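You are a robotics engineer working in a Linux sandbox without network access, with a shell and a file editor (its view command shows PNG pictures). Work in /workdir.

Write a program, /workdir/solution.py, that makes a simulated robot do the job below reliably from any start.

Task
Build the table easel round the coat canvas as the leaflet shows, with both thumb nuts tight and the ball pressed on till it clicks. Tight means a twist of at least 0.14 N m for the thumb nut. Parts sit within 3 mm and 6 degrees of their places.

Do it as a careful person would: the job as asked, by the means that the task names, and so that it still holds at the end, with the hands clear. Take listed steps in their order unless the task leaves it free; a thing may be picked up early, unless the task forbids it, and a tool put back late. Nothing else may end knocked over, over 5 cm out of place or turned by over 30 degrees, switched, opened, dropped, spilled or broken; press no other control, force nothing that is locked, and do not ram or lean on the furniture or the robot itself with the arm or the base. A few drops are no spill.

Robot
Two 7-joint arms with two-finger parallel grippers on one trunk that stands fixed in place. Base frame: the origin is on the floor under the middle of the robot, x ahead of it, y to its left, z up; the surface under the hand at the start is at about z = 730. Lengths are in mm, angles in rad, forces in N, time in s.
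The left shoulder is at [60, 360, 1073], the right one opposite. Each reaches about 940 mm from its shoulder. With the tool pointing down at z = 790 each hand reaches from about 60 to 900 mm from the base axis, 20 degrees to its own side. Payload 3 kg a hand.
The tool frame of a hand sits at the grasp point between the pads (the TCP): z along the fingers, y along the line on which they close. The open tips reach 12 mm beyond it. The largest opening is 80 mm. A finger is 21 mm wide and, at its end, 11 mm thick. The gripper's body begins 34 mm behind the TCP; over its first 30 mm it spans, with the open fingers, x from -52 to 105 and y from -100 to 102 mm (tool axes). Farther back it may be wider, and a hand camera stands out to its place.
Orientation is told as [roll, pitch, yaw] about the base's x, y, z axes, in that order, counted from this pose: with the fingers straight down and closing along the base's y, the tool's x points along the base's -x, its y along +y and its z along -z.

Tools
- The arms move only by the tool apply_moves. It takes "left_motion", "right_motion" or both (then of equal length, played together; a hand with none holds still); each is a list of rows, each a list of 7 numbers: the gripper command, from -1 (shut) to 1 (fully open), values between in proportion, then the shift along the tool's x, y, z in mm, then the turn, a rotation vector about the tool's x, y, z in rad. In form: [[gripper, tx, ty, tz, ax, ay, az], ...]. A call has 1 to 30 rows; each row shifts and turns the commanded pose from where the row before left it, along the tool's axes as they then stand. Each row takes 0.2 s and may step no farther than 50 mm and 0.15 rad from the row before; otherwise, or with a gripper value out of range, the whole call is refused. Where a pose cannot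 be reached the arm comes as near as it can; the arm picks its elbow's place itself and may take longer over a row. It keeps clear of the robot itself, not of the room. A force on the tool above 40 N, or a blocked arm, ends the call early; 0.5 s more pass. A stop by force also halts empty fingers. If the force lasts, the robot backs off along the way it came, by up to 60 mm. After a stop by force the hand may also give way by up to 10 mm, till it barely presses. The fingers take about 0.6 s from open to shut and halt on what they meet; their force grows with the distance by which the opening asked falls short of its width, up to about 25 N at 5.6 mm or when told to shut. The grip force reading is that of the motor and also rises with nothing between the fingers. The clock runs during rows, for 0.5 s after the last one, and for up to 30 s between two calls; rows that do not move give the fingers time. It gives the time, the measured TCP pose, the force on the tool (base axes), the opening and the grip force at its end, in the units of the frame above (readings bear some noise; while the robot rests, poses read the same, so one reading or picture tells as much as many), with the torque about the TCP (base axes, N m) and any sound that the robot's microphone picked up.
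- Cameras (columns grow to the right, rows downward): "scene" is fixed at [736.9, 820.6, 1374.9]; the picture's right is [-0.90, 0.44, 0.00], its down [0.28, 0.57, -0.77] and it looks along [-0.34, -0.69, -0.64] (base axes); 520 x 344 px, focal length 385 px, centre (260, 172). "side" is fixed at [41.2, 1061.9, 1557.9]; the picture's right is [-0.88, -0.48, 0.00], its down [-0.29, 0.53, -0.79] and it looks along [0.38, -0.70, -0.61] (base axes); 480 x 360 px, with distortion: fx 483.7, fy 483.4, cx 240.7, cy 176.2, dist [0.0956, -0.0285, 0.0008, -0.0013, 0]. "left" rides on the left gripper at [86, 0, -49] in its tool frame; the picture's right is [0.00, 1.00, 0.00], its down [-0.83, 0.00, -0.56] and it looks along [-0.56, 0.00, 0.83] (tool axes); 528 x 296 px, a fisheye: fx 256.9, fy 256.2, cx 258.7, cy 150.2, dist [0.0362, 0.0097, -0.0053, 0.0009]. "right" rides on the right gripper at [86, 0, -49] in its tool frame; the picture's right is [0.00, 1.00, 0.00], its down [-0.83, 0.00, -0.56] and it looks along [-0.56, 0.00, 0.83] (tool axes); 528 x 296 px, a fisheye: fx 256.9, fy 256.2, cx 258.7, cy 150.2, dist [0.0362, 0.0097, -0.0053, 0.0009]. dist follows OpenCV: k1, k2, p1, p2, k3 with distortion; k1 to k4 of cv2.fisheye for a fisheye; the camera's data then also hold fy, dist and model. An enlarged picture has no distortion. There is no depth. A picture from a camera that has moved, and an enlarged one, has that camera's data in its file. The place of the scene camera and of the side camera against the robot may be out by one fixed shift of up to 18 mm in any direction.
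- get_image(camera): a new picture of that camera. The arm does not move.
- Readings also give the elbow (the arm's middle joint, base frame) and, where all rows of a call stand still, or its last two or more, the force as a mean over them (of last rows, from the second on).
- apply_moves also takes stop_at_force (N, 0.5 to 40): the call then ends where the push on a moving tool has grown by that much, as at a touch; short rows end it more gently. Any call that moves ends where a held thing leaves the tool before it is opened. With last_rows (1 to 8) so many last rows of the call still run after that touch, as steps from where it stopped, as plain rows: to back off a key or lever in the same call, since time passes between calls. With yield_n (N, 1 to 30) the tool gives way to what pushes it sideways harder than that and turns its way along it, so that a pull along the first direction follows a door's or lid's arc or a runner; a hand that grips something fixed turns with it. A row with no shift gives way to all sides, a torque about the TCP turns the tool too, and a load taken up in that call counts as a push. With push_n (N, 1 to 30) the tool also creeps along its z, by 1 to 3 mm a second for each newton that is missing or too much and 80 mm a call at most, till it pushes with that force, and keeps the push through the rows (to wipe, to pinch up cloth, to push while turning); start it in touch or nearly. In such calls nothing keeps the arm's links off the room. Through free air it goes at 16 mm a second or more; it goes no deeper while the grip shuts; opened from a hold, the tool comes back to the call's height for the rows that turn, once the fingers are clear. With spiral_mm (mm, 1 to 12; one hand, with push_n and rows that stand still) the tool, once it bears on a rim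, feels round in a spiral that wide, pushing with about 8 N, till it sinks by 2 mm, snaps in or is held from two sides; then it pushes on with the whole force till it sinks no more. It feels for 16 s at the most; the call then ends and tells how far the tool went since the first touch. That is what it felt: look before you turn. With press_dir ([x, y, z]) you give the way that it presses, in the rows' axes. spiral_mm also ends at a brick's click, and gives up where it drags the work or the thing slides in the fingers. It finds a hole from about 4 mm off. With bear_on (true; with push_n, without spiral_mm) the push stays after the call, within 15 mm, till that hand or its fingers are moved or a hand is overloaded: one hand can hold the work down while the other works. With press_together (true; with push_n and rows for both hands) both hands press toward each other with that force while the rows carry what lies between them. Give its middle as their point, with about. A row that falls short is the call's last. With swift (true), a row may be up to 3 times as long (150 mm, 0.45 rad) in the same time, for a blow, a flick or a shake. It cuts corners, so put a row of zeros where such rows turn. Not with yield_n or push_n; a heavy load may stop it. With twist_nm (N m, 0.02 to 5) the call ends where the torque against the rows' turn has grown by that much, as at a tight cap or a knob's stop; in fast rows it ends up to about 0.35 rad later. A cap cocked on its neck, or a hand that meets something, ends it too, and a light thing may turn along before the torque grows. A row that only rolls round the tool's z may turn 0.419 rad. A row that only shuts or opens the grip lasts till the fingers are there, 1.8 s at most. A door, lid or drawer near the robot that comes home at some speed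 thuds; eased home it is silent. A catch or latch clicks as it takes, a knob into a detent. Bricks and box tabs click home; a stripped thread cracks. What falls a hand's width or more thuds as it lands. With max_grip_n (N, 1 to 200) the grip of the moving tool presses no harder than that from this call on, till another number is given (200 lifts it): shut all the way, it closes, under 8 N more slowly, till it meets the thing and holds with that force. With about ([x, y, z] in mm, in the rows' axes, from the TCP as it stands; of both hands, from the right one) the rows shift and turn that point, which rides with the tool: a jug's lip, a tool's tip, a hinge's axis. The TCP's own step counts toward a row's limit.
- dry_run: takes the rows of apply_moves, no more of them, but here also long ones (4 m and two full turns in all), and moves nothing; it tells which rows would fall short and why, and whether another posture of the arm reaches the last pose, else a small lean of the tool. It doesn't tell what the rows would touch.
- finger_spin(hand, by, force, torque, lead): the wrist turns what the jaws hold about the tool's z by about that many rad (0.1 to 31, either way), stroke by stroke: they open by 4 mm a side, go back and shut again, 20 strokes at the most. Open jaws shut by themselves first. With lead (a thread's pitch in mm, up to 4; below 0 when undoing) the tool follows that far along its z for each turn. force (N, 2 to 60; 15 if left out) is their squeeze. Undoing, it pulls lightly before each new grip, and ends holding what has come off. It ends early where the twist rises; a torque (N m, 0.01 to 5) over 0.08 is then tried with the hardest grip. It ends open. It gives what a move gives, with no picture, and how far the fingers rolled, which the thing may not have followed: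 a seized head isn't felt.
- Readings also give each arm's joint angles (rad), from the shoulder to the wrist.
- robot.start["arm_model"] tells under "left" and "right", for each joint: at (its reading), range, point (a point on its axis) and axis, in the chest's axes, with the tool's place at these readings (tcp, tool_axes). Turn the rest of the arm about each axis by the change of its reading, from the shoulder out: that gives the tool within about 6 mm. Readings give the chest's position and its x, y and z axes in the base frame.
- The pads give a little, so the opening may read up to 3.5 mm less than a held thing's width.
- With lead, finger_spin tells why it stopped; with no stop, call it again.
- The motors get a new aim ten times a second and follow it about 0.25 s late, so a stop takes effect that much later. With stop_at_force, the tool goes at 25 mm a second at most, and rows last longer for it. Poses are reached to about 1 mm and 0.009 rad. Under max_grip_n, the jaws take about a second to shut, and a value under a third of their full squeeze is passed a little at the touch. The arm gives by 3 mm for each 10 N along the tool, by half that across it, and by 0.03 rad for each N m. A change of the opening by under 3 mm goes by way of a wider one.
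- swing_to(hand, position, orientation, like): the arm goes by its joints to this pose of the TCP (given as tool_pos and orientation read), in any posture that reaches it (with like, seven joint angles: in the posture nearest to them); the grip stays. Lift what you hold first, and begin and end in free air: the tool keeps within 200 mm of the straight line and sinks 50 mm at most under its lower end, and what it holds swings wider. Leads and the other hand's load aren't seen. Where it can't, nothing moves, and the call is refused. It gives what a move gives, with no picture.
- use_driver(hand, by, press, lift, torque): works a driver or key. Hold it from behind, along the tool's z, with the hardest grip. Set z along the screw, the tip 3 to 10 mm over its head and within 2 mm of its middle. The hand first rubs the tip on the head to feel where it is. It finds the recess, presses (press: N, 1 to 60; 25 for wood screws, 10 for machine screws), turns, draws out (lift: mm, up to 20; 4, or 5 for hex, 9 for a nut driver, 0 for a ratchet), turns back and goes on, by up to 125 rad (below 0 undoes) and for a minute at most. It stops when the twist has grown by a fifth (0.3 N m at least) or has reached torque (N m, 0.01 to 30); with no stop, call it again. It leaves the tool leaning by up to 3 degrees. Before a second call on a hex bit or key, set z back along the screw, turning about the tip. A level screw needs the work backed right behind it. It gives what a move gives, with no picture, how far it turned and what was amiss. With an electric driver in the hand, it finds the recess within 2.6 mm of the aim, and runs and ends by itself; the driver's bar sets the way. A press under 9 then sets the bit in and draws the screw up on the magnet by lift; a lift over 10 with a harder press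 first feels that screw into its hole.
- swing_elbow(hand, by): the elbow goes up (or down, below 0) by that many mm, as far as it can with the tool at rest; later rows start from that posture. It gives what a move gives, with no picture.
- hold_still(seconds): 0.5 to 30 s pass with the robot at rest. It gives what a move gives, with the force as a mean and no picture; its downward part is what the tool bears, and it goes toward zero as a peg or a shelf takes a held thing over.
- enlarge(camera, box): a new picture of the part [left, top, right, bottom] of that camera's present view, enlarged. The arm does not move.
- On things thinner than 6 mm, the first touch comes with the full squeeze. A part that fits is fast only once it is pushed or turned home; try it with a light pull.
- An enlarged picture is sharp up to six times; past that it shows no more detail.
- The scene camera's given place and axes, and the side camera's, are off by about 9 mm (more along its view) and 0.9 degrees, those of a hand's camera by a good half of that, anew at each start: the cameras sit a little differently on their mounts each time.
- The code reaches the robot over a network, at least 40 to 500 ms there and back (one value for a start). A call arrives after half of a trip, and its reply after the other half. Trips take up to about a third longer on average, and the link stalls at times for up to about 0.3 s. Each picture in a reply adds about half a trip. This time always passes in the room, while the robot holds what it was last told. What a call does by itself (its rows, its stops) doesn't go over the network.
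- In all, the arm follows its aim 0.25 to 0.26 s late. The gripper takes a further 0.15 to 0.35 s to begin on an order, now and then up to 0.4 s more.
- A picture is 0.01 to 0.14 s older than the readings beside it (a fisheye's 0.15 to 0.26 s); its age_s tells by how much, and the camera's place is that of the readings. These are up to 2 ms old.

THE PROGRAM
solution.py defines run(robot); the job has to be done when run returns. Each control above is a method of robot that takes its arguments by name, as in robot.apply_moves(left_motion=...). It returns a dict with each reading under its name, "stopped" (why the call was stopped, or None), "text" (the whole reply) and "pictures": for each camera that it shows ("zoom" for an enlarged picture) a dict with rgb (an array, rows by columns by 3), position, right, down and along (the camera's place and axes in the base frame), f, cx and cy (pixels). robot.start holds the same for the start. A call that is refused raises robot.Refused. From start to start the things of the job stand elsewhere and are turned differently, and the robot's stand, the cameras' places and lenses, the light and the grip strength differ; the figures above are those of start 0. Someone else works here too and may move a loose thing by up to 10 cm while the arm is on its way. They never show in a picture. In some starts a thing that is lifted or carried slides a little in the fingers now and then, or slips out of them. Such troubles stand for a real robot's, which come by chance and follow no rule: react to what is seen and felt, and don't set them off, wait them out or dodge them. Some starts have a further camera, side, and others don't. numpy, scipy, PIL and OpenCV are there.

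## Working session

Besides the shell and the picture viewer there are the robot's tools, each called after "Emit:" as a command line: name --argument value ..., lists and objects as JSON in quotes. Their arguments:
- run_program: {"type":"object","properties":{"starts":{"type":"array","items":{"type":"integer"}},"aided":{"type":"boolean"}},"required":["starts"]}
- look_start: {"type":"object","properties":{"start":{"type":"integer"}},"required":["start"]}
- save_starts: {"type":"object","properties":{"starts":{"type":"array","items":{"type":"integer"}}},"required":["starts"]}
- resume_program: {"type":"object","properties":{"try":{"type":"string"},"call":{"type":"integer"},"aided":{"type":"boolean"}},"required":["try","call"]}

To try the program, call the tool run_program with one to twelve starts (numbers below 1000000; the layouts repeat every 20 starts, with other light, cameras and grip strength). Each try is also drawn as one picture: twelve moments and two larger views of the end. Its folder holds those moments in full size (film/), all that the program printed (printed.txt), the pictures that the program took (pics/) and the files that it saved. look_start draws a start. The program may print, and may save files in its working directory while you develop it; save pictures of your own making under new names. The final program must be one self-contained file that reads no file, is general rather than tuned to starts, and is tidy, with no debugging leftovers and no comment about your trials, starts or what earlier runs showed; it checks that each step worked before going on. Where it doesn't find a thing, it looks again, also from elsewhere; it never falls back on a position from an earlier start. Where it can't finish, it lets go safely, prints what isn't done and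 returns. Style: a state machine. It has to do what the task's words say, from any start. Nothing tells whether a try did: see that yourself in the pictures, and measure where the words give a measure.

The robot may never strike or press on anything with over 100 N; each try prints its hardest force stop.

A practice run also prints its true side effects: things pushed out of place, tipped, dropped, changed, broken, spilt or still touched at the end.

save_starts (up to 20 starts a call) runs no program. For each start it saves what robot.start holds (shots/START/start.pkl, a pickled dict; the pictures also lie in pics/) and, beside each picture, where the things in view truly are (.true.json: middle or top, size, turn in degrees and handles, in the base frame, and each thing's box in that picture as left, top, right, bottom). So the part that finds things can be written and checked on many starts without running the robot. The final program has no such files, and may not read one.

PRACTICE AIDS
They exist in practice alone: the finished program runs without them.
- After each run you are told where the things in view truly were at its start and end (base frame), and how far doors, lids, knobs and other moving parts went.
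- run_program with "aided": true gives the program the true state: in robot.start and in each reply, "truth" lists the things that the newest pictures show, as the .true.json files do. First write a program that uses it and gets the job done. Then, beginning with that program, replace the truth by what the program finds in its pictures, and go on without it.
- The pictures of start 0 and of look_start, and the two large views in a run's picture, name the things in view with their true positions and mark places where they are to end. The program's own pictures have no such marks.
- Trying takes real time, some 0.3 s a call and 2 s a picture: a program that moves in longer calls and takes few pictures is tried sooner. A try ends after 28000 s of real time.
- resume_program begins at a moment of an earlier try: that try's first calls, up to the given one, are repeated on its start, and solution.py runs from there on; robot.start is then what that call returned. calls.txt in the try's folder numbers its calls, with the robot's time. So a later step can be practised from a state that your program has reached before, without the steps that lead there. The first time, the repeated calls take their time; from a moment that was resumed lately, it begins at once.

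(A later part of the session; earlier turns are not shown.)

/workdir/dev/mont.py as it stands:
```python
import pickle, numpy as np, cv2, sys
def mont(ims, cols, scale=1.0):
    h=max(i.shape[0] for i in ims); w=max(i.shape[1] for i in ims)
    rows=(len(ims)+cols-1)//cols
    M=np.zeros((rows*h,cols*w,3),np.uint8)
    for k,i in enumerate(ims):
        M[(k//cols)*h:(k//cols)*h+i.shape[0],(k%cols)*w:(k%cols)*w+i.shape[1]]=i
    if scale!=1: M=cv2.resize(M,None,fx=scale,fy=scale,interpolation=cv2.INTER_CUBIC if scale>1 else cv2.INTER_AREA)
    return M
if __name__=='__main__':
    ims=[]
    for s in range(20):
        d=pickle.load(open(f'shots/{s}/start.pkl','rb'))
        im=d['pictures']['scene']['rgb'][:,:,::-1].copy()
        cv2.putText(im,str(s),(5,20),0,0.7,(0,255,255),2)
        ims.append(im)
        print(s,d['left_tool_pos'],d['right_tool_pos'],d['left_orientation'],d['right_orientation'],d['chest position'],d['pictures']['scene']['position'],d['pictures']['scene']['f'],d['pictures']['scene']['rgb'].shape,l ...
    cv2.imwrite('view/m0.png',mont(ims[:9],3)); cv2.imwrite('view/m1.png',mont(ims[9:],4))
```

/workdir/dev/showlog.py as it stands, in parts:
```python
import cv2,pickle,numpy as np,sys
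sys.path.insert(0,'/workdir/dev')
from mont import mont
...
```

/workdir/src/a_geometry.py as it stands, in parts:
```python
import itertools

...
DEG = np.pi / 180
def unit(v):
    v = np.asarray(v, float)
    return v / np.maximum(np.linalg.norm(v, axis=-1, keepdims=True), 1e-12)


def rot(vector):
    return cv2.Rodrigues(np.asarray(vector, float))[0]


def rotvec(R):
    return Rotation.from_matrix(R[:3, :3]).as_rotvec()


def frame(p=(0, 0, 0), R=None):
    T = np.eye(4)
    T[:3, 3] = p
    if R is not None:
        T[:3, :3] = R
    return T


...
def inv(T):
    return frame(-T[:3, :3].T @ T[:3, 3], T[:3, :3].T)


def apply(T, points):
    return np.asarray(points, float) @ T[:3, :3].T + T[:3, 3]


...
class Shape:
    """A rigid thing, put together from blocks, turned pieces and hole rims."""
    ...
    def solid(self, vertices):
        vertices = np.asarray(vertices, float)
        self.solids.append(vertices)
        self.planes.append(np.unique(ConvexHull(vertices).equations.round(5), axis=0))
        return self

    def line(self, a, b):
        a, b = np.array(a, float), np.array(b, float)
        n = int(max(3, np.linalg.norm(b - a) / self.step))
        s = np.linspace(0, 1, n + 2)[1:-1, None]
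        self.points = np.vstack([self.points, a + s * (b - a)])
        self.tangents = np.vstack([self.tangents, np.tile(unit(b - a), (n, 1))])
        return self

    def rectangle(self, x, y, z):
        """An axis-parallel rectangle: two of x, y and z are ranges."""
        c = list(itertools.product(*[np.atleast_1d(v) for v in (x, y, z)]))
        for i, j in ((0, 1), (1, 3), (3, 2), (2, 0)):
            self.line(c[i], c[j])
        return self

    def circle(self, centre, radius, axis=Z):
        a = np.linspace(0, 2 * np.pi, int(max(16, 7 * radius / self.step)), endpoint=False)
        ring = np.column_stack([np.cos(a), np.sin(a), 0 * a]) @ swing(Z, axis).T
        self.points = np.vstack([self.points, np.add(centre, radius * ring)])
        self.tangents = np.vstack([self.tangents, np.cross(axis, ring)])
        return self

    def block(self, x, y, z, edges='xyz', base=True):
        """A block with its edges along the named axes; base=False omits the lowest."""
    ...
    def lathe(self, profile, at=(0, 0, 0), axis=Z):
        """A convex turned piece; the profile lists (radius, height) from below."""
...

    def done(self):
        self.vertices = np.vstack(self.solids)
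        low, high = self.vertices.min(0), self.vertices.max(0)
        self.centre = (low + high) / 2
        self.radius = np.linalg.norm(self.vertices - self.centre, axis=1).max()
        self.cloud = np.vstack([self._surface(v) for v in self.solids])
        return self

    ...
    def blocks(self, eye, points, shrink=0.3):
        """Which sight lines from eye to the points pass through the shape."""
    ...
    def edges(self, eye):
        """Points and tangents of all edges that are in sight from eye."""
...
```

```bash
cd /workdir; cat runs/007*/log.txt | pr -2 -t -w 100
```

```text
far 0.1 -0.6 0.2 | 4 -2 1			  roll 0.2 -0.4 -0.3 | -2 0 2
z3 -0.4 -0.2 0.2 | 1 0 -1			  roll2 0.2 -0.6 -0.3 | -1 0 0
z3 -0.4 -0.4 0.3 | 1 0 -1			  roll2 0.1 -0.5 -0.3 | 0 -1 -1
z1.5 0.0 -1.1 -0.2 | 1 0 -1			  dn10 0.1 -0.4 -0.3 | 0 -1 1
z1.5 0.4 0.3 -0.1 | 1 0 -1			  dn20 -0.5 -0.9 -0.5 | 0 -1 -1
roll 0.3 0.2 -0.2 | 1 0 -1			  dn24 -0.4 -0.9 -0.0 | 0 2 -1
roll 0.0 0.1 0.8 | 2 0 -1			  far 1.2 -0.4 -1.0 | -5 0 -1
roll2 0.0 0.0 0.0 | 2 0 -1			  z3 1.2 -0.6 -0.5 | -5 0 -1
roll2 0.1 -0.1 0.0 | 1 0 1			  z3 -0.3 -0.8 -0.9 | -5 0 -3
dn10 0.6 -0.2 0.0 | 1 0 1			  z1.5 0.4 0.1 0.6 | -5 0 -1
dn20 0.0 -0.8 -0.5 | 2 0 1			  z1.5 1.0 -0.7 0.0 | -3 0 -3
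dn24 1.3 -0.9 -0.8 | 1 0 1			  roll 0.8 -0.4 0.0 | -4 -2 -1
far 0.7 -1.2 -1.0 | 1 1 -3			  roll 0.7 -0.7 -0.2 | -4 -2 -5
z3 0.6 -0.5 -0.4 | -1 3 -2			  roll2 0.0 0.4 0.4 | -2 -5 1
z3 0.4 -0.5 -0.2 | -1 3 -2			  roll2 -0.4 0.1 -0.2 | -3 -4 1
z1.5 0.5 -0.5 -0.0 | -1 3 -2			  dn10 -0.4 0.5 0.3 | -2 -5 -1
z1.5 0.3 -0.5 -0.8 | -1 3 -2			  dn20 -0.2 0.5 0.5 | -2 -5 -1
roll 0.2 -0.7 0.2 | 1 3 -1			  dn24 0.5 0.1 -0.5 | -3 -4 1
roll 0.5 -1.1 -0.1 | 1 3 -1			  far -0.3 -1.1 0.3 | -1 7 1
roll2 0.1 -0.8 0.3 | 1 3 0			  z3 0.0 -1.6 0.1 | 0 5 3
roll2 0.3 -0.8 0.4 | -1 3 1			  z3 0.5 -0.4 0.5 | 0 5 3
dn10 0.6 -0.6 1.3 | -1 3 -1			  z1.5 0.4 -0.5 0.3 | 0 5 3
dn20 0.2 -0.7 -0.2 | -1 3 -1			  z1.5 0.4 -0.5 0.6 | 0 5 3
dn24 0.1 -0.7 0.1 | -1 3 -1			  roll 0.8 -1.4 0.4 | 1 5 -3
far 0.8 0.4 0.4 | -2 -2 4			  roll 1.3 -1.0 0.4 | -2 1 3
z3 1.0 -0.0 0.5 | -4 0 3			  roll2 0.8 -0.8 0.2 | -2 1 -4
z3 0.9 -0.0 0.7 | -4 -2 3			  roll2 0.8 -0.8 0.1 | 0 2 3
z1.5 0.9 -0.1 -0.0 | -4 0 3			  dn10 0.3 -0.2 0.3 | 1 0 3
z1.5 0.6 -0.2 -0.4 | -4 -2 3			  dn20 0.7 -0.3 0.6 | 0 2 3
roll 0.2 -0.4 -0.1 | -2 0 2			  dn24 0.7 -0.3 -0.2 | 0 2 3
```

```bash
cd /workdir
cat > src/c_vision.py <<'E'
# ---------------------------------------------------------------------------
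# Pictures, and fitting a shape's edges to them
# ---------------------------------------------------------------------------

class View:
    """An undistorted picture with its camera's pose (x right, y down, z along)."""

    def __init__(self, picture, correction=np.eye(4)):
        self.rgb = np.asarray(picture['rgb'])
        self.f = float(picture['f'])
        self.middle = np.array([picture['cx'], picture['cy']], float)
        self.given = camera_pose(picture)
        self.pose = self.given @ correction
        self.size = np.array(self.rgb.shape[1::-1])
        self.screens = []
        self._cache = {}

    def relative_to(self, carrier):
        """The same picture, told in the axes of something that moves."""
        other = copy.copy(self)
        other.pose = inv(carrier) @ self.pose
        other.screens = [(shape, inv(carrier) @ T) for shape, T in self.screens]
        return other

    @property
    def eye(self):
        return self.pose[:3, 3]

    def project(self, points):
        q = (np.asarray(points, float) - self.eye) @ self.pose[:3, :3]
        return self.f * q[..., :2] / np.maximum(q[..., 2:], 1.0) + self.middle

    def ray(self, pixels):
        xy = (np.asarray(pixels, float) - self.middle) / self.f
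        return np.concatenate([xy, np.ones_like(xy[..., :1])], -1) @ self.pose[:3, :3].T

    def at_height(self, pixels, z):
        ray = self.ray(pixels)
        return self.eye + ray * (z - self.eye[2]) / ray[..., 2:]

    def scale(self, point):
        """Pixels to the mm at a point."""
        return self.f / max((point - self.eye) @ self.pose[:3, 2], 20.0)

    def contains(self, pixels, margin=0):
        return ((pixels >= margin) & (pixels <= self.size - 1 - margin)).all(-1)

    def hidden(self, points, others=()):
        """Which points lie behind the hands or the other things."""
        hidden = np.zeros(len(points), bool)
        if len(points):
            for shape, T in [*self.screens, *others]:
                back = inv(T)
                eye, local = apply(back, self.eye), apply(back, points)
                rays = local - eye
                s = np.clip(rays @ (shape.centre - eye) / (rays ** 2).sum(1), 0, 1)
                near = np.linalg.norm(eye + s[:, None] * rays - shape.centre, axis=1) < shape.radius
                if near.any():
                    hidden[near] |= shape.blocks(eye, local[near])
        return hidden

    def tones(self, blur):
        """The picture as smoothed logarithms, with colour counting above brightness."""
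        if blur not in self._cache:
            log = np.log(cv2.GaussianBlur(self.rgb.astype(np.float32), (0, 0), blur) + 25)
            grey = log.mean(2, keepdims=True)
            self._cache[blur] = grey + 2.0 * (log - grey)
        return self._cache[blur]


def camera_pose(picture):
    axes = np.column_stack([picture['right'], picture['down'], picture['along']])
    u, _, vt = np.linalg.svd(axes.astype(float))
    return frame(picture['position'], u @ vt)


def sample(image, pixels):
    pixels = pixels.astype(np.float32)
    return cv2.remap(image, pixels[..., 0], pixels[..., 1], cv2.INTER_LINEAR,
                     borderMode=cv2.BORDER_REPLICATE)


def visible_edges(shape, pose, view, others=()):
    """A shape's edge points in a view: in its own axes, as pixels, and their normals."""
    points, tangents = shape.edges(apply(inv(pose), view.eye))
    world = apply(pose, points)
    pixels = view.project(world)
    along = view.project(world + tangents @ pose[:3, :3].T) - pixels
    keep = view.contains(pixels, 3) & (np.linalg.norm(along, axis=1) > 0.25 * view.scale(pose[:3, 3]))
    keep[keep] = ~view.hidden(world[keep], others)
    along = unit(along[keep])
    return points[keep], pixels[keep], np.column_stack([-along[:, 1], along[:, 0]])


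def nearest_edges(view, pixels, normals, reach):
    """Offset (pixels) and strength of the picture's edge across each point."""
    step = max(0.7, reach / 10)
    k = np.arange(-np.ceil(reach / step) - 2, np.ceil(reach / step) + 3) * step
    image = view.tones(0.6 if step < 1 else 1.0 if step < 2 else 1.8)
    across = pixels[:, None] + k[None, :, None] * normals[:, None]
    along = max(1.5, step) * np.column_stack([normals[:, 1], -normals[:, 0]])[:, None]
    profile = sum(sample(image, across + s * along) for s in (-1, 0, 1)) / 3
    change = np.linalg.norm(profile[:, 2:] - profile[:, :-2], axis=2)
    left, mid, right = change[:, :-2], change[:, 1:-1], change[:, 2:]
    merit = np.sqrt(mid) * np.exp(-0.5 * (k[2:-2] / reach) ** 2) * ((mid >= left) & (mid >= right))
    rows, best = np.arange(len(pixels)), merit.argmax(1)
    a, b, c = left[rows, best], mid[rows, best], right[rows, best]
    offset = k[2:-2][best] + step * np.clip(0.5 * (c - a) / np.maximum(2 * b - a - c, 1e-6), -0.5, 0.5)
    return offset, np.where(merit[rows, best] > 0, np.clip((b - 0.025) / 0.15, 0, 1), 0)


def pixel_rates(view, world, normals):
    """How far each pixel moves along its normal for a shift of its point."""
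    q = (world - view.eye) @ view.pose[:3, :3]
    slope = -(normals * q[:, :2]).sum(1) / q[:, 2]
    return (view.f / q[:, 2:] * np.column_stack([normals, slope])) @ view.pose[:3, :3].T


def nudge(pose, centre, step):
    """Shift a pose by step[:3] and turn it about centre by step[3:]."""
    R = rot(step[3:])
    return frame(R @ (pose[:3, 3] - centre) + centre + step[:3], R @ pose[:3, :3])


def robust_step(J, residual, weight, spread, prior, drift):
    """Weighted least squares that pays little heed to outliers."""
    step = np.zeros(J.shape[1])
    for _ in range(4):
        w = weight / (1 + ((residual - J @ step) / spread) ** 2)
        step = np.linalg.solve((J.T * w) @ J + prior, (J.T * w) @ residual - prior @ drift)
    return step


def fit(shape, pose, views, reaches=(4, 2.5, 1.5, 1, 0.6, 0.6), sigma=(10, 10, 10, 0.3, 0.3, 0.3),
        others=()):
    """Move a pose till the shape's edges lie on those of the views.

    reaches: how far (mm) edges are sought in each round; sigma: how far the
    pose is expected to be off along and about the three axes.
    """
    first = pose
    prior = np.diag(1 / np.square(sigma, dtype=float))
    for reach in reaches:
        centre = apply(pose, shape.centre)
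        J, residual, weight = [], [], []
        for view in views:
            points, pixels, normals = visible_edges(shape, pose, view, others)
            if len(points):
                scale = view.scale(centre)
                offset, strength = nearest_edges(view, pixels, normals, max(reach * scale, 1.5))
                world = apply(pose, points)
                rates = pixel_rates(view, world, normals) / scale
                J.append(np.hstack([rates, np.cross(world - centre, rates)]))
                residual.append(offset / scale)
                weight.append(strength / (0.3 ** 2 + scale ** -2))
        if not J:
            break
        drift = np.r_[centre - apply(first, shape.centre), rotvec(pose @ inv(first))]
        pose = nudge(pose, centre, robust_step(np.vstack(J), np.concatenate(residual),
                                               np.concatenate(weight), 0.35 * reach, prior, drift))
    return pose


def agreement(shape, pose, views, others=(), within=0.5):
    """The share of a shape's visible edges that the views bear out, and their number."""
    found = []
    for view in views:
        points, pixels, normals = visible_edges(shape, pose, view, others)
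        if len(points):
            near = max(within * view.scale(apply(pose, shape.centre)), 1.2)
            offset, strength = nearest_edges(view, pixels, normals, 1.5 * near)
            found.append(np.sqrt(strength) * np.exp(-0.5 * (offset / near) ** 2))
    found = np.concatenate(found) if found else np.zeros(0)
    return found.sum() / (len(found) + 3), len(found)


def calibrate(things, views, reaches):
    """Fit the poses of things and the place of one hand's camera on its mount together.

    things is a list of (shape, pose); gives the new poses and the correction
    that goes with the camera's stated pose.
    """
    poses = [pose for _, pose in things]
    correction = inv(views[0].given) @ views[0].pose
    size = 6 + 6 * len(things)
    prior = np.diag(1 / np.square([6.] * 3 + [0.015] * 3 + [30, 30, 30, 0.1, 0.1, 0.1] * len(things)))
    for reach in reaches:
        J, residual, weight = [], [], []
        for view, (i, (shape, _)) in itertools.product(views, enumerate(things)):
            points, pixels, normals = visible_edges(shape, poses[i], view)
            if not len(points):
                continue
            centre, world = apply(poses[i], shape.centre), apply(poses[i], points)
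            scale, R = view.scale(centre), view.pose[:3, :3]
            offset, strength = nearest_edges(view, pixels, normals, max(reach * scale, 1.5))
            rates = pixel_rates(view, world, normals) / scale
            rows = np.zeros((len(points), size))
            rows[:, :6] = -np.hstack([rates @ R, np.cross(world - view.eye, rates) @ R])
            rows[:, 6 + 6 * i:12 + 6 * i] = np.hstack([rates, np.cross(world - centre, rates)])
            J.append(rows)
            residual.append(offset / scale)
            weight.append(strength / 0.5 ** 2)
        drift = np.r_[correction[:3, 3], rotvec(correction), np.zeros(size - 6)]
        step = robust_step(np.vstack(J), np.concatenate(residual), np.concatenate(weight),
                           0.35 * reach, prior, drift)
        correction = correction @ frame(step[:3], rot(step[3:6]))
        for view in views:
            view.pose = view.given @ correction
        poses = [nudge(pose, apply(pose, shape.centre), step[6 + 6 * i:12 + 6 * i])
                 for i, ((shape, _), pose) in enumerate(zip(things, poses))]
    return poses, correction
E
sed -i 's/^import itertools/import copy\nimport itertools/' src/a_geometry.py
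cat > src/b_parts.py <<'E'
# ---------------------------------------------------------------------------
# The kit. Each part's axes are those of the built easel: x to its back, z up.
# ---------------------------------------------------------------------------

DECK = 33.0            # top of the box, over the mat
BLOCK_TOP = 63.0
POST_X, POST_Y = 36.0, 50.0
RING = (-50.0, -58.0)
CLIP_X, CLIP_Y = -56.0, (-5.0, 41.0)


def make_box():
    s = Shape(5.0).block((-77.5, 77.5), (-90, 90), (0, DECK), base=False)
    s.block((POST_X - 16, POST_X + 16), (-72, 72), (DECK, BLOCK_TOP), base=False)
    s.step = 2.0
    for y in (-POST_Y, POST_Y):
        s.rectangle((POST_X - 7.5, POST_X + 7.5), (y - 7.5, y + 7.5), BLOCK_TOP)
    s.rectangle(-77.5, (-29, 29), (4, 27))
    s.lathe([(21, DECK), (21, DECK + 6)], (*RING, 0)).circle((*RING, DECK + 6), 18).circle((*RING, DECK + 6), 21)
    for y in CLIP_Y:
        s.block((CLIP_X - 12, CLIP_X + 12), (y - 4, y + 4), (DECK, DECK + 8), edges='')
        for x in (CLIP_X - 12, CLIP_X + 7):
            s.block((x, x + 5), (y - 4, y + 4), (DECK, DECK + 16), base=False)
    return s.done()


def make_upright():
    s = Shape().block((-7, 7), (-7, 7), (0, 140), base=False).lathe([(2.5, 140), (2.5, 166)])
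    return s.rectangle((-5.5, 5.5), (-5.5, 5.5), 0).circle((-7, 0, 37), 3.2, X).circle((7, 0, 37), 3.2, X).done()


def make_ledge():
    s = Shape().block((-38, 13), (-72, 72), (0, 12)).block((-38, -33), (-72, 72), (12, 17), base=False)
    s.block((-12.5, -8.5), (-38, 38), (12, 16), base=False)
    for y in (-POST_Y, POST_Y):
        s.rectangle((-7.5, 7.5), (y - 7.5, y + 7.5), 12)
    return s.done()


def make_rail():
    s = Shape().block((-13, 13), (-65, 65), (0, 18)).rectangle((-5.5, 5.5), (-9.5, 9.5), 18)
    return s.circle((0, -POST_Y, 18), 3.5).circle((0, POST_Y, 18), 3.5).done()


def make_mast():
    s = Shape().block((-5, 5), (-9, 9), (0, 90), edges='z').lathe([(3.5, 90), (3.5, 96.5), (2.2, 98)])
    return s.rectangle((-3.5, 3.5), (-7.5, 7.5), 0).rectangle((-4, 4), (-8, 8), 90).done()


def make_clamp():
    s = Shape(2.0).block((-37, 11), (-22, 22), (0, 16)).block((-37, -33), (-22, 22), (-6, 0))
    return s.rectangle((-5.5, 5.5), (-9.5, 9.5), 16).done()


def make_drawer():
    s = Shape().block((0, 120), (-28, 28), (0, 3), edges='')
    for x, y in (((0, 5), (-28, 28)), ((114, 120), (-28, 28)), ((0, 120), (-28, -24)), ((0, 120), (24, 28))):
        s.block(x, y, (0, 22), edges='')
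    s.rectangle((0, 120), (-28, 28), 0).rectangle((0, 120), (-28, 28), 22).rectangle((5, 114), (-24, 24), 22)
    for x, y in itertools.product((0, 120), (-28, 28)):
        s.line((x, y, 0), (x, y, 22))
    s.step = 1.5
    s.lathe([(2.5, 0), (2.5, 7)], (0, 0, 11), -X)
    return s.lathe([(4, 6), (6, 8), (6, 12), (4, 14)], (0, 0, 11), -X).done()


def make_peg():
    s = Shape(1.5).lathe([(1.8, 0), (3, 2.5), (3, 17)])
    return s.lathe([(6.5, 17), (6.5, 37), (4.8, 39)]).done()


def make_nut():
    s = Shape(1.5).lathe([(7, 0), (7, 4)]).lathe([(11.3, 4), (11.3, 13.2), (10.6, 14)])
    return s.circle((0, 0, 14), 3).circle((0, 0, 0), 3).done()


def make_ball():
    a = np.radians(np.arange(-56, 89, 16))
    s = Shape(1.5).lathe(np.column_stack([12 * np.cos(a), 12 + 12 * np.sin(a)]))
    return s.lathe([(7.5, 0), (7.5, 3)]).circle((0, 0, 0), 3.7).done()


def make_pot():
    return Shape(2.0).lathe([(17, 0), (17.3, 30)]).circle((0, 0, 30), 15.5).circle((0, 0, 30), 17.3).done()


def make_brush():
    s = Shape(2.0).lathe([(2.8, -60), (4.5, -42), (5, -25), (5, 20), (3.8, 40)], axis=Y)
    return s.lathe([(3.8, 40), (3.6, 48), (0.6, 60)], axis=Y).done()


def make_canvas():
    return Shape(5.0).block((-8, 8), (-50, 50), (0, 150)).done()


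SHAPES = {'box': make_box(), 'upright': make_upright(), 'ledge': make_ledge(), 'rail': make_rail(),
          'mast': make_mast(), 'clamp': make_clamp(), 'drawer': make_drawer(), 'peg': make_peg(),
          'nut': make_nut(), 'ball': make_ball(), 'pot': make_pot(), 'brush': make_brush(),
          'canvas': make_canvas()}
E
cat > dev/lib.py <<'E'
import glob,pickle,sys,time
sys.path.insert(0,'/workdir/dev')
from mont import mont
for _f in sorted(glob.glob('/workdir/src/*.py')): exec(compile(open(_f).read(),_f,'exec'))
np.set_printoptions(precision=2,suppress=True,linewidth=160)
def overlay(view,things,up=1,col=(0,0,255),flip=True,others=(),label=None):
    im=view.rgb[:,:,::-1].copy()
    if up!=1: im=cv2.resize(im,None,fx=up,fy=up,interpolation=cv2.INTER_CUBIC)
    for sh,T in things:
        p,px,n=visible_edges(sh,T,view,others)
        for q in px: cv2.circle(im,tuple(int(round(((v+0.5)*up-0.5)*16)) for v in q),14,col,-1,cv2.LINE_AA,4)
    if flip: im=im[::-1,::-1].copy()
    if label: cv2.putText(im,label,(5,20),0,0.6,(0,255,255),2)
    return im
def p6(T): return np.r_[T[:3,3],np.degrees(rotvec(T))]
def edge_report(sh,T,views,reach=1.2):
    """per straight edge: 3D offset of the real edge from the model's"""
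    acc={}
    for v in views:
        p,px,n=visible_edges(sh,T,v)
        if not len(p): continue
        sc=v.scale(apply(T,sh.centre)); off,st=nearest_edges(v,px,n,reach*sc)
        r=pixel_rates(v,apply(T,p),n)@T[:3,:3]/sc
        for i in range(len(p)):
            j=np.flatnonzero((sh.points==p[i]).all(1))
            if not len(j): continue
            t=np.abs(sh.tangents[j[0]])
            if t.max()<0.99999: continue
            key=tuple('*' if t[a]>0.5 else round(float(p[i,a]),1) for a in range(3))
            acc.setdefault(key,[]).append((*r[i],off[i]/sc,st[i]))
    out=[]
    for k,a in sorted(acc.items(),key=lambda x:str(x[0])):
        a=np.array(a)
        if a[:,4].sum()<5: continue
        s=robust_step(a[:,:3],a[:,3],a[:,4],0.25,np.eye(3)*0.3,np.zeros(3))
        out.append('('+' '.join('*' if k[i]=='*' else f'{k[i]:g}{s[i]:+.1f}' for i in range(3))+')')
    print(' '.join(out))
E
cat > dev/meas.py <<'E'
exec(open('/workdir/dev/lib.py').read())
L=pickle.load(open('/workdir/runs/004_start16/log.pkl','rb'))
V=[View(l[2]) for l in L]
LV=V[:18]; RV=V[18:]
RX=rot([np.pi/2,0,0])
def Rz(a): return rot([0,0,a*DEG])
S=SHAPES
def put(sh,c,R): return frame(np.array(c)-R@sh.centre,R)
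th=[(S['upright'],put(S['upright'],[465,267,753],RX)),(S['upright'],put(S['upright'],[517,267,753],RX)),(S['ledge'],put(S['ledge'],[587,265,746.5],Rz(0))),
(S['rail'],put(S['rail'],[650,333,747],Rz(8))),(S['mast'],put(S['mast'],[725,266,755],RX))]
poses,corr=calibrate(th,LV,(10,8,6,4,4,3,2,2,1.5,1,1,0.7,0.7))
print(p6(corr)); 
for (s,_),T in zip(th,poses): print(p6(T),apply(T,s.centre),agreement(s,T,LV))
box=fit(S['box'],frame([637.5,30,738]),LV[14:],(5,4,3,2,1.5,1))
print(p6(box))
th=[(s,T) for (s,_),T in zip(th,poses)]+[(S['box'],box)]
pickle.dump((corr,[T for s,T in th]),open('/workdir/dev/l16.pkl','wb'))
cv2.imwrite('/workdir/view/a.png',mont([overlay(V[i],th) for i in (1,5,6,9,12,14,15,16,17)],3))
for i in (0,2,3,4): edge_report(*th[i],LV)
E
python3 dev/meas.py
```

```text
[-0.21  1.82 -9.29 -0.57 -0.16 -0.32]
[464.47 352.29 752.99  90.08   0.36  -0.3 ] [464.52 269.29 752.87] (np.float64(0.8943335035852926), 725)
[516.61 352.36 752.67  90.02   0.05  -0.02] [516.64 269.36 752.64] (np.float64(0.9158829886848865), 1254)
[599.61 265.74 737.65   0.07   0.09   0.04] [587.12 265.72 746.17] (np.float64(0.8186947085970877), 3199)
[649.86 333.63 737.41  -0.01  -0.32   7.61] [649.81 333.63 746.41] (np.float64(0.9517764754029838), 1404)
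[729.   315.87 749.92  86.76  28.1  -28.18] [728.97 266.87 749.95] (np.float64(0.5562607281008356), 595)
[637.31  30.28 740.97   0.52   0.22   0.31]
(* 7-0.2 140-0.1) (-7+0.1 * 140-0.0) (-7-0.0 -7+0.0 *) (-7-0.1 7-0.1 *) (7-0.2 -7+0.0 *) (7+0.2 7-0.2 *)
(* -38+0.0 16+0.4) (* -42.5-0.1 12-0.1) (* -57.5-0.0 12-0.3) (* -72-0.1 12-0.2) (* -72+0.0 17-0.6) (* 38-0.2 16+0.6) (* 42.5+0.0 12-0.2) (* 57.5-0.0 12-0.3) (* 72+0.2 0+0.5) (* 72+0.0 12-0.2) (* 72-0.1 17-0.3) (-12.5-0.4 * 16+0.3) (-12.5-0.1 -38+0.2 *) (-12.5-0.3 38-0.2 *) (-33+0.8 * 17-0.4) (-33+0.9 -72-0.5 *) (-33+0.6 72-0.0 *) (-38-0.0 * 0+0.4) (-38-0.3 * 12+0.4) (-38+0.0 * 17-0.5) (-38+0.2 -72+0.1 *) (-38-0.0 72-0.2 *) (-7.5+0.1 * 12-0.1) (-8.5-0.0 * 16+0.6) (-8.5-0.1 -38-0.1 *) (-8.5+0.2 38-0.3 *) (13-1.1 * 0+0.1) (13+0.0 * 12-0.1) (13-0.0 72-0.2 *) (7.5+0.0 * 12-0.3)
(* -46.5-0.1 18+0.0) (* -53.5+0.2 18+0.1) (* -65+0.0 18+0.0) (* -9.5+0.3 18+0.1) (* 46.5+0.1 18+0.2) (* 53.5-0.1 18-0.2) (* 65-0.1 0+0.1) (* 65-0.0 18+0.2) (* 9.5-0.1 18-0.1) (-13-0.1 * 0+0.4) (-13+0.0 * 18-0.1) (-13+0.0 -65-0.1 *) (-13-0.0 65-0.1 *) (-3.5+0.1 * 18+0.1) (-5.5+0.1 * 18+0.2) (13+0.0 * 18-0.1) (13+0.2 -65+0.0 *) (13-0.1 65-0.4 *) (3.5-0.0 * 18-0.3) (5.5-0.1 * 18-0.3)
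(* -7.5+0.5 0+0.2) (-3.5-0.2 * 0-0.3) (-4-0.2 * 90-0.3) (-5+0.0 -9+0.0 *) (-5-1.3 9+1.5 *) (3.5-0.1 * 0+0.6) (5-0.0 -9+0.1 *) (5-1.5 9+0.1 *)
```

View /workdir/view/a.png

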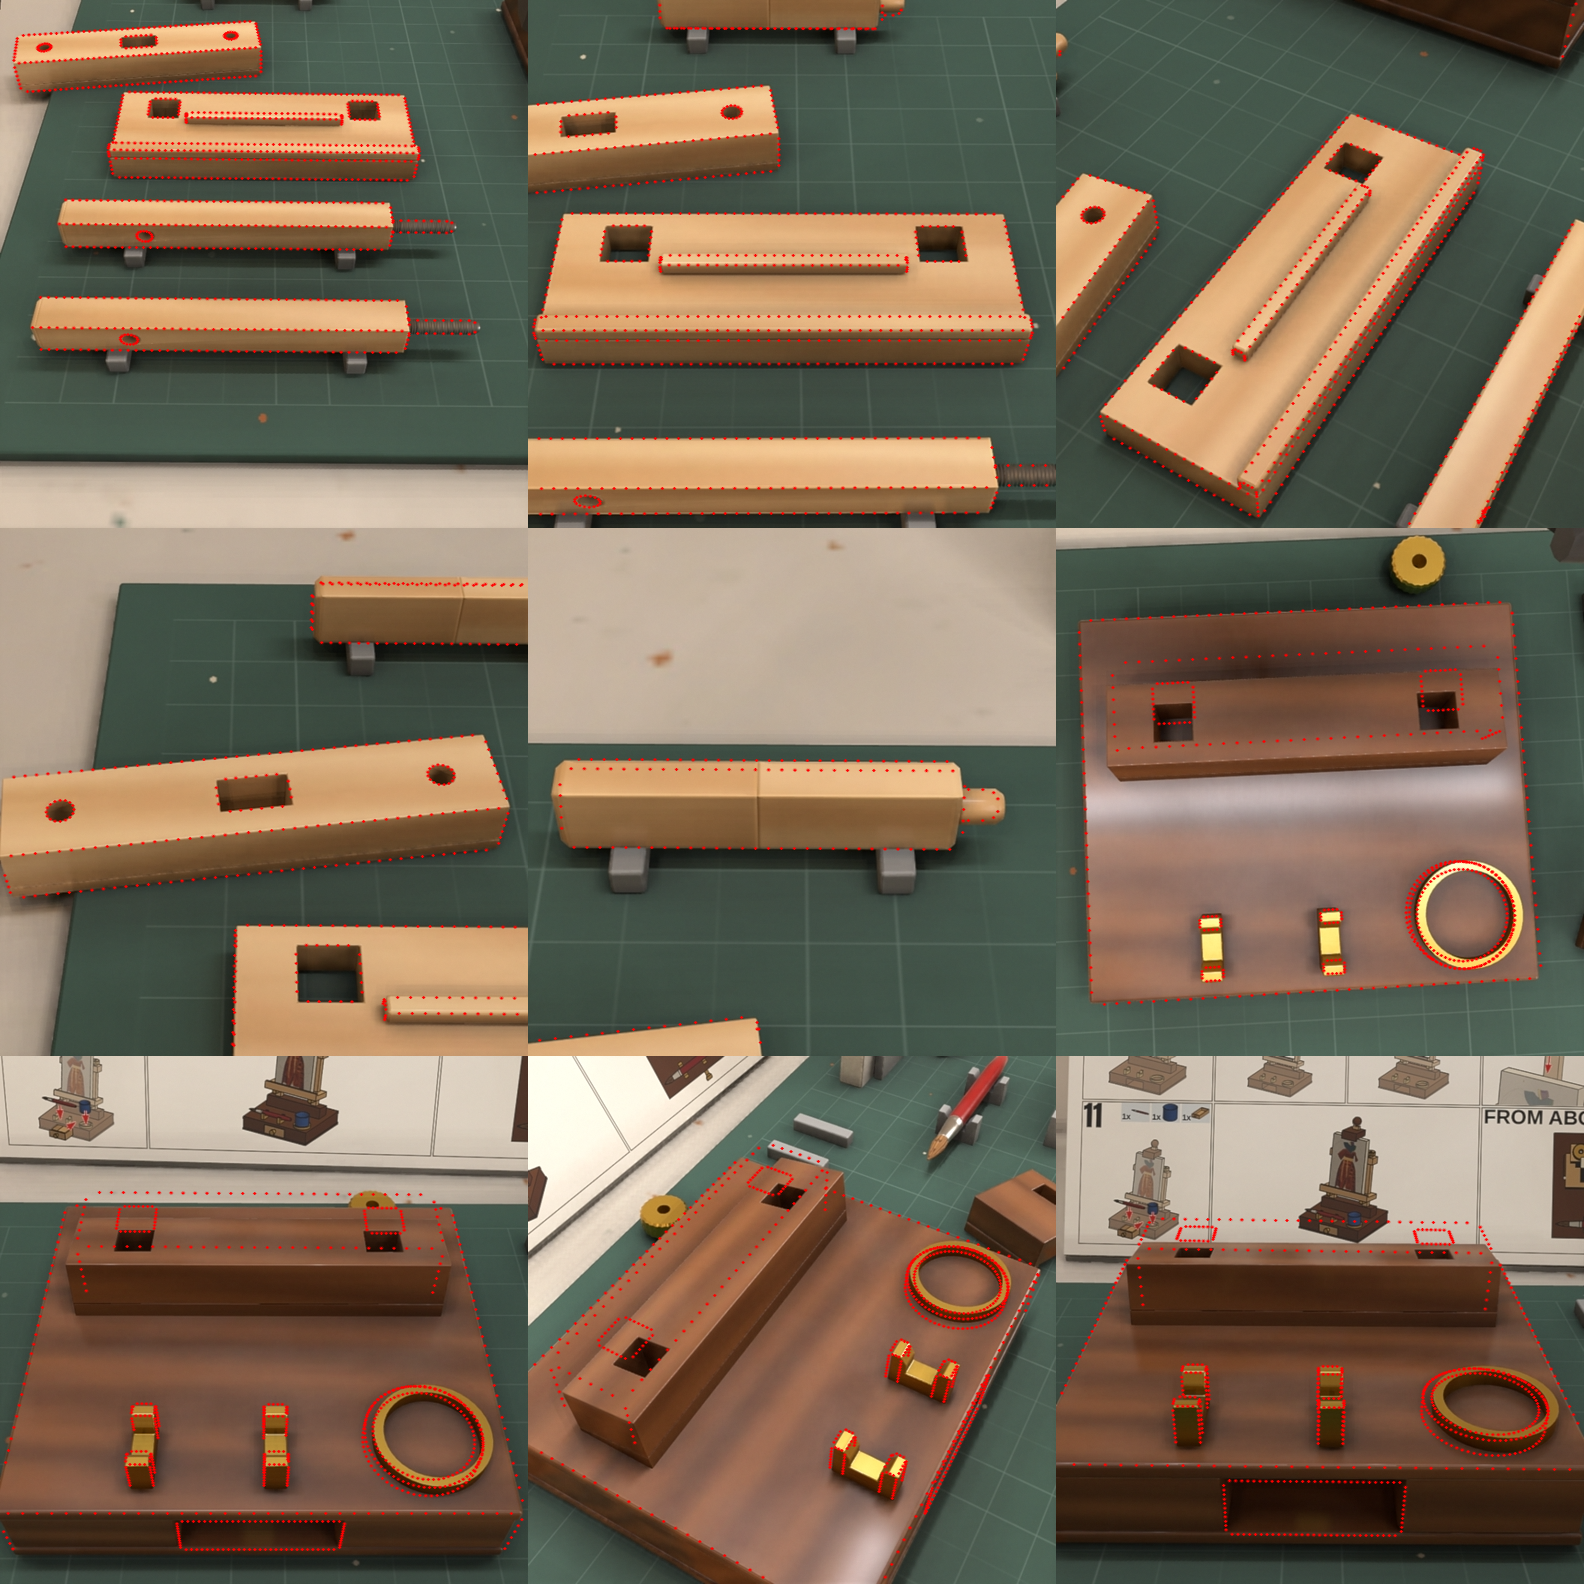

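```bash
cd /workdir; cat > dev/meas2.py <<'E'
exec(open('/workdir/dev/lib.py').read())
L=pickle.load(open('/workdir/runs/004_start16/log.pkl','rb'))
corr,_=pickle.load(open('/workdir/dev/l16.pkl','rb'))
V=[View(l[2],corr) for l in L]
off={14:(1056,528),15:(0,1056),16:(528,1056),17:(1056,1056)}
def tri(obs):
    A=np.zeros((3,3));b=np.zeros(3)
    for i,p in obs.items():
        px=527-(np.array(p)-off[i]); d=unit(V[i].ray(px)); M=np.eye(3)-np.outer(d,d); A+=M; b+=M@V[i].eye
    return np.linalg.solve(A,b)-[637.5,30,738]
for n,o in dict(FL={14:(1107,767),15:(66,1265),16:(635,1424),17:(1128,1266)},FR={14:(1507,749),15:(451,1265),16:(845,1174),17:(1501,1266)},BL={14:(1106,688),15:(79,1219),16:(563,1391)},
 baseFL={15:(74,1314),16:(652,1466),17:(1131,1325)},sockBL={14:(1153,705),15:(118,1231)},sockFR={14:(1193,740),15:(152,1251)},deckFR={14:(1538,978),15:(521,1513),16:(1039,1270)},deckBL={14:(1080,621),15:(66,1207)},
 slotTL={15:(178,1521),17:(1222,1479)},slotBR={15:(341,1545),17:(1401,1531)},ring={14:(1470,915),15:(433,1436),16:(960,1277),17:(1496,1402)},
 clipLF={14:(1212,977),15:(140,1461),16:(897,1461),17:(1189,1404)},clipLB={14:(1211,918),15:(143,1410),16:(845,1437),17:(1194,1369)},clipRF={14:(1333,969),15:(276,1461),16:(951,1366),17:(1331,1404)},
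 seatL={14:(1212,948),16:(867,1465)}).items(): print(n,tri(o))
E
python3 dev/meas2.py
```

```text
FL [13.43 75.16 61.83]
FR [ 13.   -74.13  62.63]
BL [43.91 75.59 58.73]
baseFL [ 9.92 75.49 36.9 ]
sockBL [36.58 58.35 58.49]
sockFR [22.22 43.16 61.27]
deckFR [-77.08 -89.1   35.15]
deckBL [76.99 90.32 35.38]
slotTL [-78.31  28.3   31.58]
slotBR [-76.17 -29.77   7.61]
ring [-50.07 -61.91  41.29]
clipLF [-66.68  39.69  52.56]
clipLB [-46.13  40.18  52.  ]
clipRF [-66.65  -5.59  52.81]
seatL [-56.93  40.86  44.91]
```

```bash
cd /workdir; python3 - <<'E'
import re
s=open('src/a_geometry.py').read()
s=s.replace('''    def done(self):''','''    def add(self, other, T):
        """Take in another shape at a pose."""
        for vertices in other.solids:
            self.solid(apply(T, vertices))
        self.lathes += [(profile, T @ place) for profile, place in other.lathes]
        self.points = np.vstack([self.points, apply(T, other.points)])
        self.tangents = np.vstack([self.tangents, other.tangents @ T[:3, :3].T])
        return self

    def done(self):''')
open('src/a_geometry.py','w').write(s)
s=open('src/b_parts.py').read()
a=s.index('DECK ='); b=s.index('def make_upright')
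s=s[:a]+'''DECK = 36.0                                            # top of the box over the mat
SOCKETS = frame((29, 0, 60.5), rot(6 * DEG * Y))       # between the two mouths; the easel leans back
POST_Y = 50.0
RING = (-50.0, -62.0)
CLIP_X, CLIP_Y = -56.5, (-5.5, 40.0)


def make_socket_block():
    s = Shape(3.0).block((-16, 16), (-75, 75), (-25, 0), base=False)
    s.step = 1.5
    for y in (-POST_Y, POST_Y):
        s.rectangle((-7.5, 7.5), (y - 7.5, y + 7.5), 0)
    return s


def make_box():
    s = Shape(5.0).block((-77.5, 77.5), (-90, 90), (0, DECK), base=False).add(make_socket_block(), SOCKETS)
    s.step = 2.5
    s.rectangle(-77.5, (-29, 29), (7.5, 31.5))
    s.lathe([(21, DECK), (21, DECK + 6)], (*RING, 0)).circle((*RING, DECK + 6), 18).circle((*RING, DECK + 6), 21)
    for y in CLIP_Y:
        s.block((CLIP_X - 12, CLIP_X + 12), (y - 4, y + 4), (DECK, DECK + 9), edges='')
        for x in (CLIP_X - 12, CLIP_X + 7):
            s.block((x, x + 5), (y - 4, y + 4), (DECK, DECK + 17), base=False)
    return s.done()


'''+s[b:]
open('src/b_parts.py','w').write(s)
E
cat > dev/meas.py <<'E'
exec(open('/workdir/dev/lib.py').read())
L=pickle.load(open('/workdir/runs/004_start16/log.pkl','rb'))
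corr,P=pickle.load(open('/workdir/dev/l16.pkl','rb'))
V=[View(l[2],corr) for l in L]
LV=V[:18]; RV=V[18:]
RX=rot([np.pi/2,0,0])
def Rz(a): return rot([0,0,a*DEG])
S=SHAPES
def put(sh,c,R): return frame(np.array(c)-R@sh.centre,R)
th=[(S['upright'],P[0]),(S['upright'],P[1]),(S['ledge'],P[2]),(S['rail'],P[3]),(S['mast'],put(S['mast'],[725,266,755],RX)),(S['box'],frame([637.5,30,738]))]
poses,corr=calibrate(th,LV,(1.5,1.5,1,1,0.7,0.7))
print(p6(corr)); 
for (s,_),T in zip(th,poses): print(p6(T),apply(T,s.centre),agreement(s,T,LV))
th=[(s,T) for (s,_),T in zip(th,poses)]
sb=make_socket_block().done(); T=fit(sb,poses[5]@SOCKETS,LV[14:],(2,1.5,1,.7,.7)); print('sock',p6(inv(frame([637.5,30,738]))@T),p6(inv(poses[5])@T)); edge_report(sb,T,LV[14:])
for i in (4,5): edge_report(*th[i],LV,1.5)
ims=[overlay(V[i],th) for i in (0,12,15,16)]
def Ry(a): return rot([0,a*DEG,0])
def Rx(a): return rot([a*DEG,0,0])
th=[('clamp',[579,-121,747],Rz(249)@Ry(8)),('drawer',[444,-82,749],Rz(240)),('peg',[388,-194,749.5],Rz(0)),('nut',[471,-375,737],Rz(0)),('ball',[648,-360,742],Rz(0)),('pot',[724,-370,745],Rz(0)),('brush',[643,-195,751],Rz(0)),('canvas',[720,-245,813],Rz(0)),('peg',[674,-270,744.5],Rz(45)@Ry(90))]
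names=[t[0] for t in th]
th=[(S[n],put(S[n],c,R)) for n,c,R in th]
for v in RV: v.pose=v.given
poses,corr2=calibrate(th,RV,(10,8,6,4,4,3,2,2,1.5,1,1,0.7,0.7))
print(p6(corr2))
for n,(s,_),T in zip(names,th,poses): print(n,p6(T),apply(T,s.centre),'%.2f %d'%agreement(s,T,RV))
th=[(s,T) for (s,_),T in zip(th,poses)]
for i in (0,1,7): edge_report(*th[i],RV,1.5)
pickle.dump((corr2,poses),open('/workdir/dev/r16.pkl','wb'))
ims+=[overlay(V[i],th) for i in (19,21,22,25,27,28,31,33,35,36,37,39)]
cv2.imwrite('/workdir/view/a.png',mont(ims,4,0.9))
E
python3 dev/meas.py
```

```text
[-0.08  1.7  -9.27 -0.59 -0.18 -0.31]
[464.52 352.33 752.98  90.08   0.34  -0.31] [464.54 269.33 752.86] (np.float64(0.8915099522573475), 725)
[516.66 352.39 752.65  90.01   0.03  -0.02] [516.67 269.39 752.63] (np.float64(0.914594585808707), 1254)
[599.63 265.75 737.68   0.05   0.09   0.02] [587.14 265.73 746.2 ] (np.float64(0.8186961179835935), 3198)
[649.88 333.65 737.46  -0.01  -0.34   7.6 ] [649.83 333.65 746.46] (np.float64(0.9519986709823878), 1403)
[724.84 315.79 754.48  89.85  -0.33   0.08] [724.71 266.79 754.61] (np.float64(0.9141261283359527), 555)
[637.32  30.57 738.15   0.06   0.53   0.12] [637.61  30.54 769.24] (np.float64(0.7385398733781467), 2625)
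sock [29.43  0.62 60.29 -0.    7.82  0.03] [29.05  0.05 60.41 -0.05  7.29 -0.1 ]
(* -42.5-0.4 0+0.1) (* -57.5+0.1 0-0.2) (* -75+0.1 0+0.2) (* 42.5+0.4 0+0.1) (* 57.5-0.2 0+0.1) (* 75+0.1 0+0.1) (-16-0.0 * 0-0.0) (-16+0.4 -75-0.1 *) (-16-0.0 75-0.1 *) (-7.5+0.1 * 0+0.4) (16-0.0 * 0+0.0) (16-0.1 75-0.1 *) (7.5-0.3 * 0-0.1)
(* -7.5-0.1 0-0.0) (* 7.5+0.4 0-0.0) (-3.5+0.2 * 0-0.2) (-5-0.1 -9+0.1 *) (-5-0.0 9-0.0 *) (3.5+0.4 * 0+0.1) (5+0.1 9-0.0 *)
(* -1.5-0.4 53-1.3) (* -9.5+0.0 53-1.0) (* -90-0.0 36-0.3) (* 36+0.5 53-1.1) (* 44+0.2 53-1.3) (* 90+0.0 36-0.0) (-44.5-0.7 * 53-0.9) (-44.5-0.7 -1.5-0.6 *) (-44.5-0.0 -9.5-0.3 *) (-44.5-0.2 36+0.4 *) (-44.5-0.5 44-0.2 *) (-49.5-0.1 * 53-0.1) (-49.5-0.2 -1.5-0.5 *) (-49.5+0.5 -9.5-0.1 *) (-49.5+0.4 36-0.1 *) (-49.5-0.1 44+0.2 *) (-63.5-0.2 * 53-0.1) (-63.5+0.7 -1.5-0.6 *) (-63.5-0.0 -9.5-0.3 *) (-63.5+0.1 36-0.2 *) (-68.5-0.2 * 53-0.9) (-68.5-0.4 -1.5-0.5 *) (-68.5-0.1 -9.5-0.2 *) (-68.5+0.0 36+0.1 *) (-68.5-0.3 44-0.0 *) (-77.5-0.4 * 31.5-0.8) (-77.5-0.1 * 36-0.3) (-77.5-0.5 * 7.5+0.6) (-77.5+0.2 -29-0.7 *) (-77.5+0.7 -90+0.2 *) (-77.5-0.1 29+0.2 *) (-77.5+0.4 90-0.1 *) (13.1+0.1 * 62.2+0.2) (21.5+0.3 * 61.3+0.5) (36.5-0.2 * 59.7-0.3) (44.9+0.0 * 58.8-0.4) (77.5+0.0 * 36+0.1)
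[  3.09  -2.2  -12.35   0.15   0.26  -0.2 ]
clamp [ 574.21 -132.96  739.75    7.35    5.46 -110.51] [ 578.55 -121.56  746.47] 0.90 1001
drawer [ 471.12  -36.68  737.35    0.06   -0.6  -120.39] [444.26 -82.32 748.54] 0.77 1167
peg [ 389.32 -192.78  729.95    2.34   -1.6    -0.16] [ 388.78 -193.58  749.42] 0.90 96
nut [ 471.27 -376.52  731.03   -6.15   -1.2     0.04] [ 471.12 -375.77  737.99] 0.79 140
ball [ 649.36 -361.15  729.4    -2.07   -2.34   -0.46] [ 648.87 -360.72  741.38] 0.84 128
pot [ 725.33 -371.19  730.41   -0.15   -1.74    0.  ] [ 724.87 -371.15  745.4 ] 0.89 398
brush [ 642.94 -195.54  751.03   -0.5    -0.     -0.14] [ 642.94 -195.54  751.03] 0.83 517
canvas [ 721.08 -245.44  737.72   -0.28   -0.06   -0.41] [ 721.   -245.06  812.72] 0.68 459
peg [ 660.15 -283.28  744.04  -32.07   85.76   32.19] [ 674.85 -270.47  744.05] 0.80 444
(* -22+0.4 -6+0.2) (* -22+0.2 0-0.0) (* -22-0.1 16-0.2) (* -9.5-0.0 16-0.2) (* 22+0.1 16-0.1) (* 9.5-0.1 16-0.3) (-33+0.1 * -6-0.0) (-33+0.6 -22+0.3 *) (-37+0.2 * -6+0.3) (-37+0.1 * 0+0.2) (-37-0.1 * 16-0.2) (-37+0.0 -22+0.0 *) (-37+0.2 22+0.0 *) (-5.5-0.0 * 16-0.2) (11+0.0 * 0+0.5) (11-0.1 * 16-0.3) (11+0.1 -22+0.1 *) (11-0.1 22-0.2 *) (5.5-0.2 * 16-0.3)
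(* -24-0.2 22+0.1) (* -28+0.1 0-0.1) (* -28-0.1 22+0.2) (* 24+0.1 22-0.2) (* 28+0.1 0-0.0) (* 28+0.1 22-0.2) (0+0.1 * 22+0.0) (0+0.1 -28+0.1 *) (0-0.0 28+0.1 *) (114-1.1 * 22-0.2) (120+0.7 * 0+1.9) (120+0.5 * 22-1.7) (120+0.3 -28+1.4 *) (120+0.7 28+0.1 *) (5+1.0 * 22-0.1)
(* -50-0.1 150+0.1) (* 50-0.1 0-0.0) (-8+0.3 * 0-0.1) (-8+0.1 * 150+0.1) (-8+0.1 -50+0.1 *) (-8-0.4 50-0.6 *) (8-0.3 * 150-0.3) (8-0.3 -50+0.3 *) (8+0.0 50-0.2 *)
```

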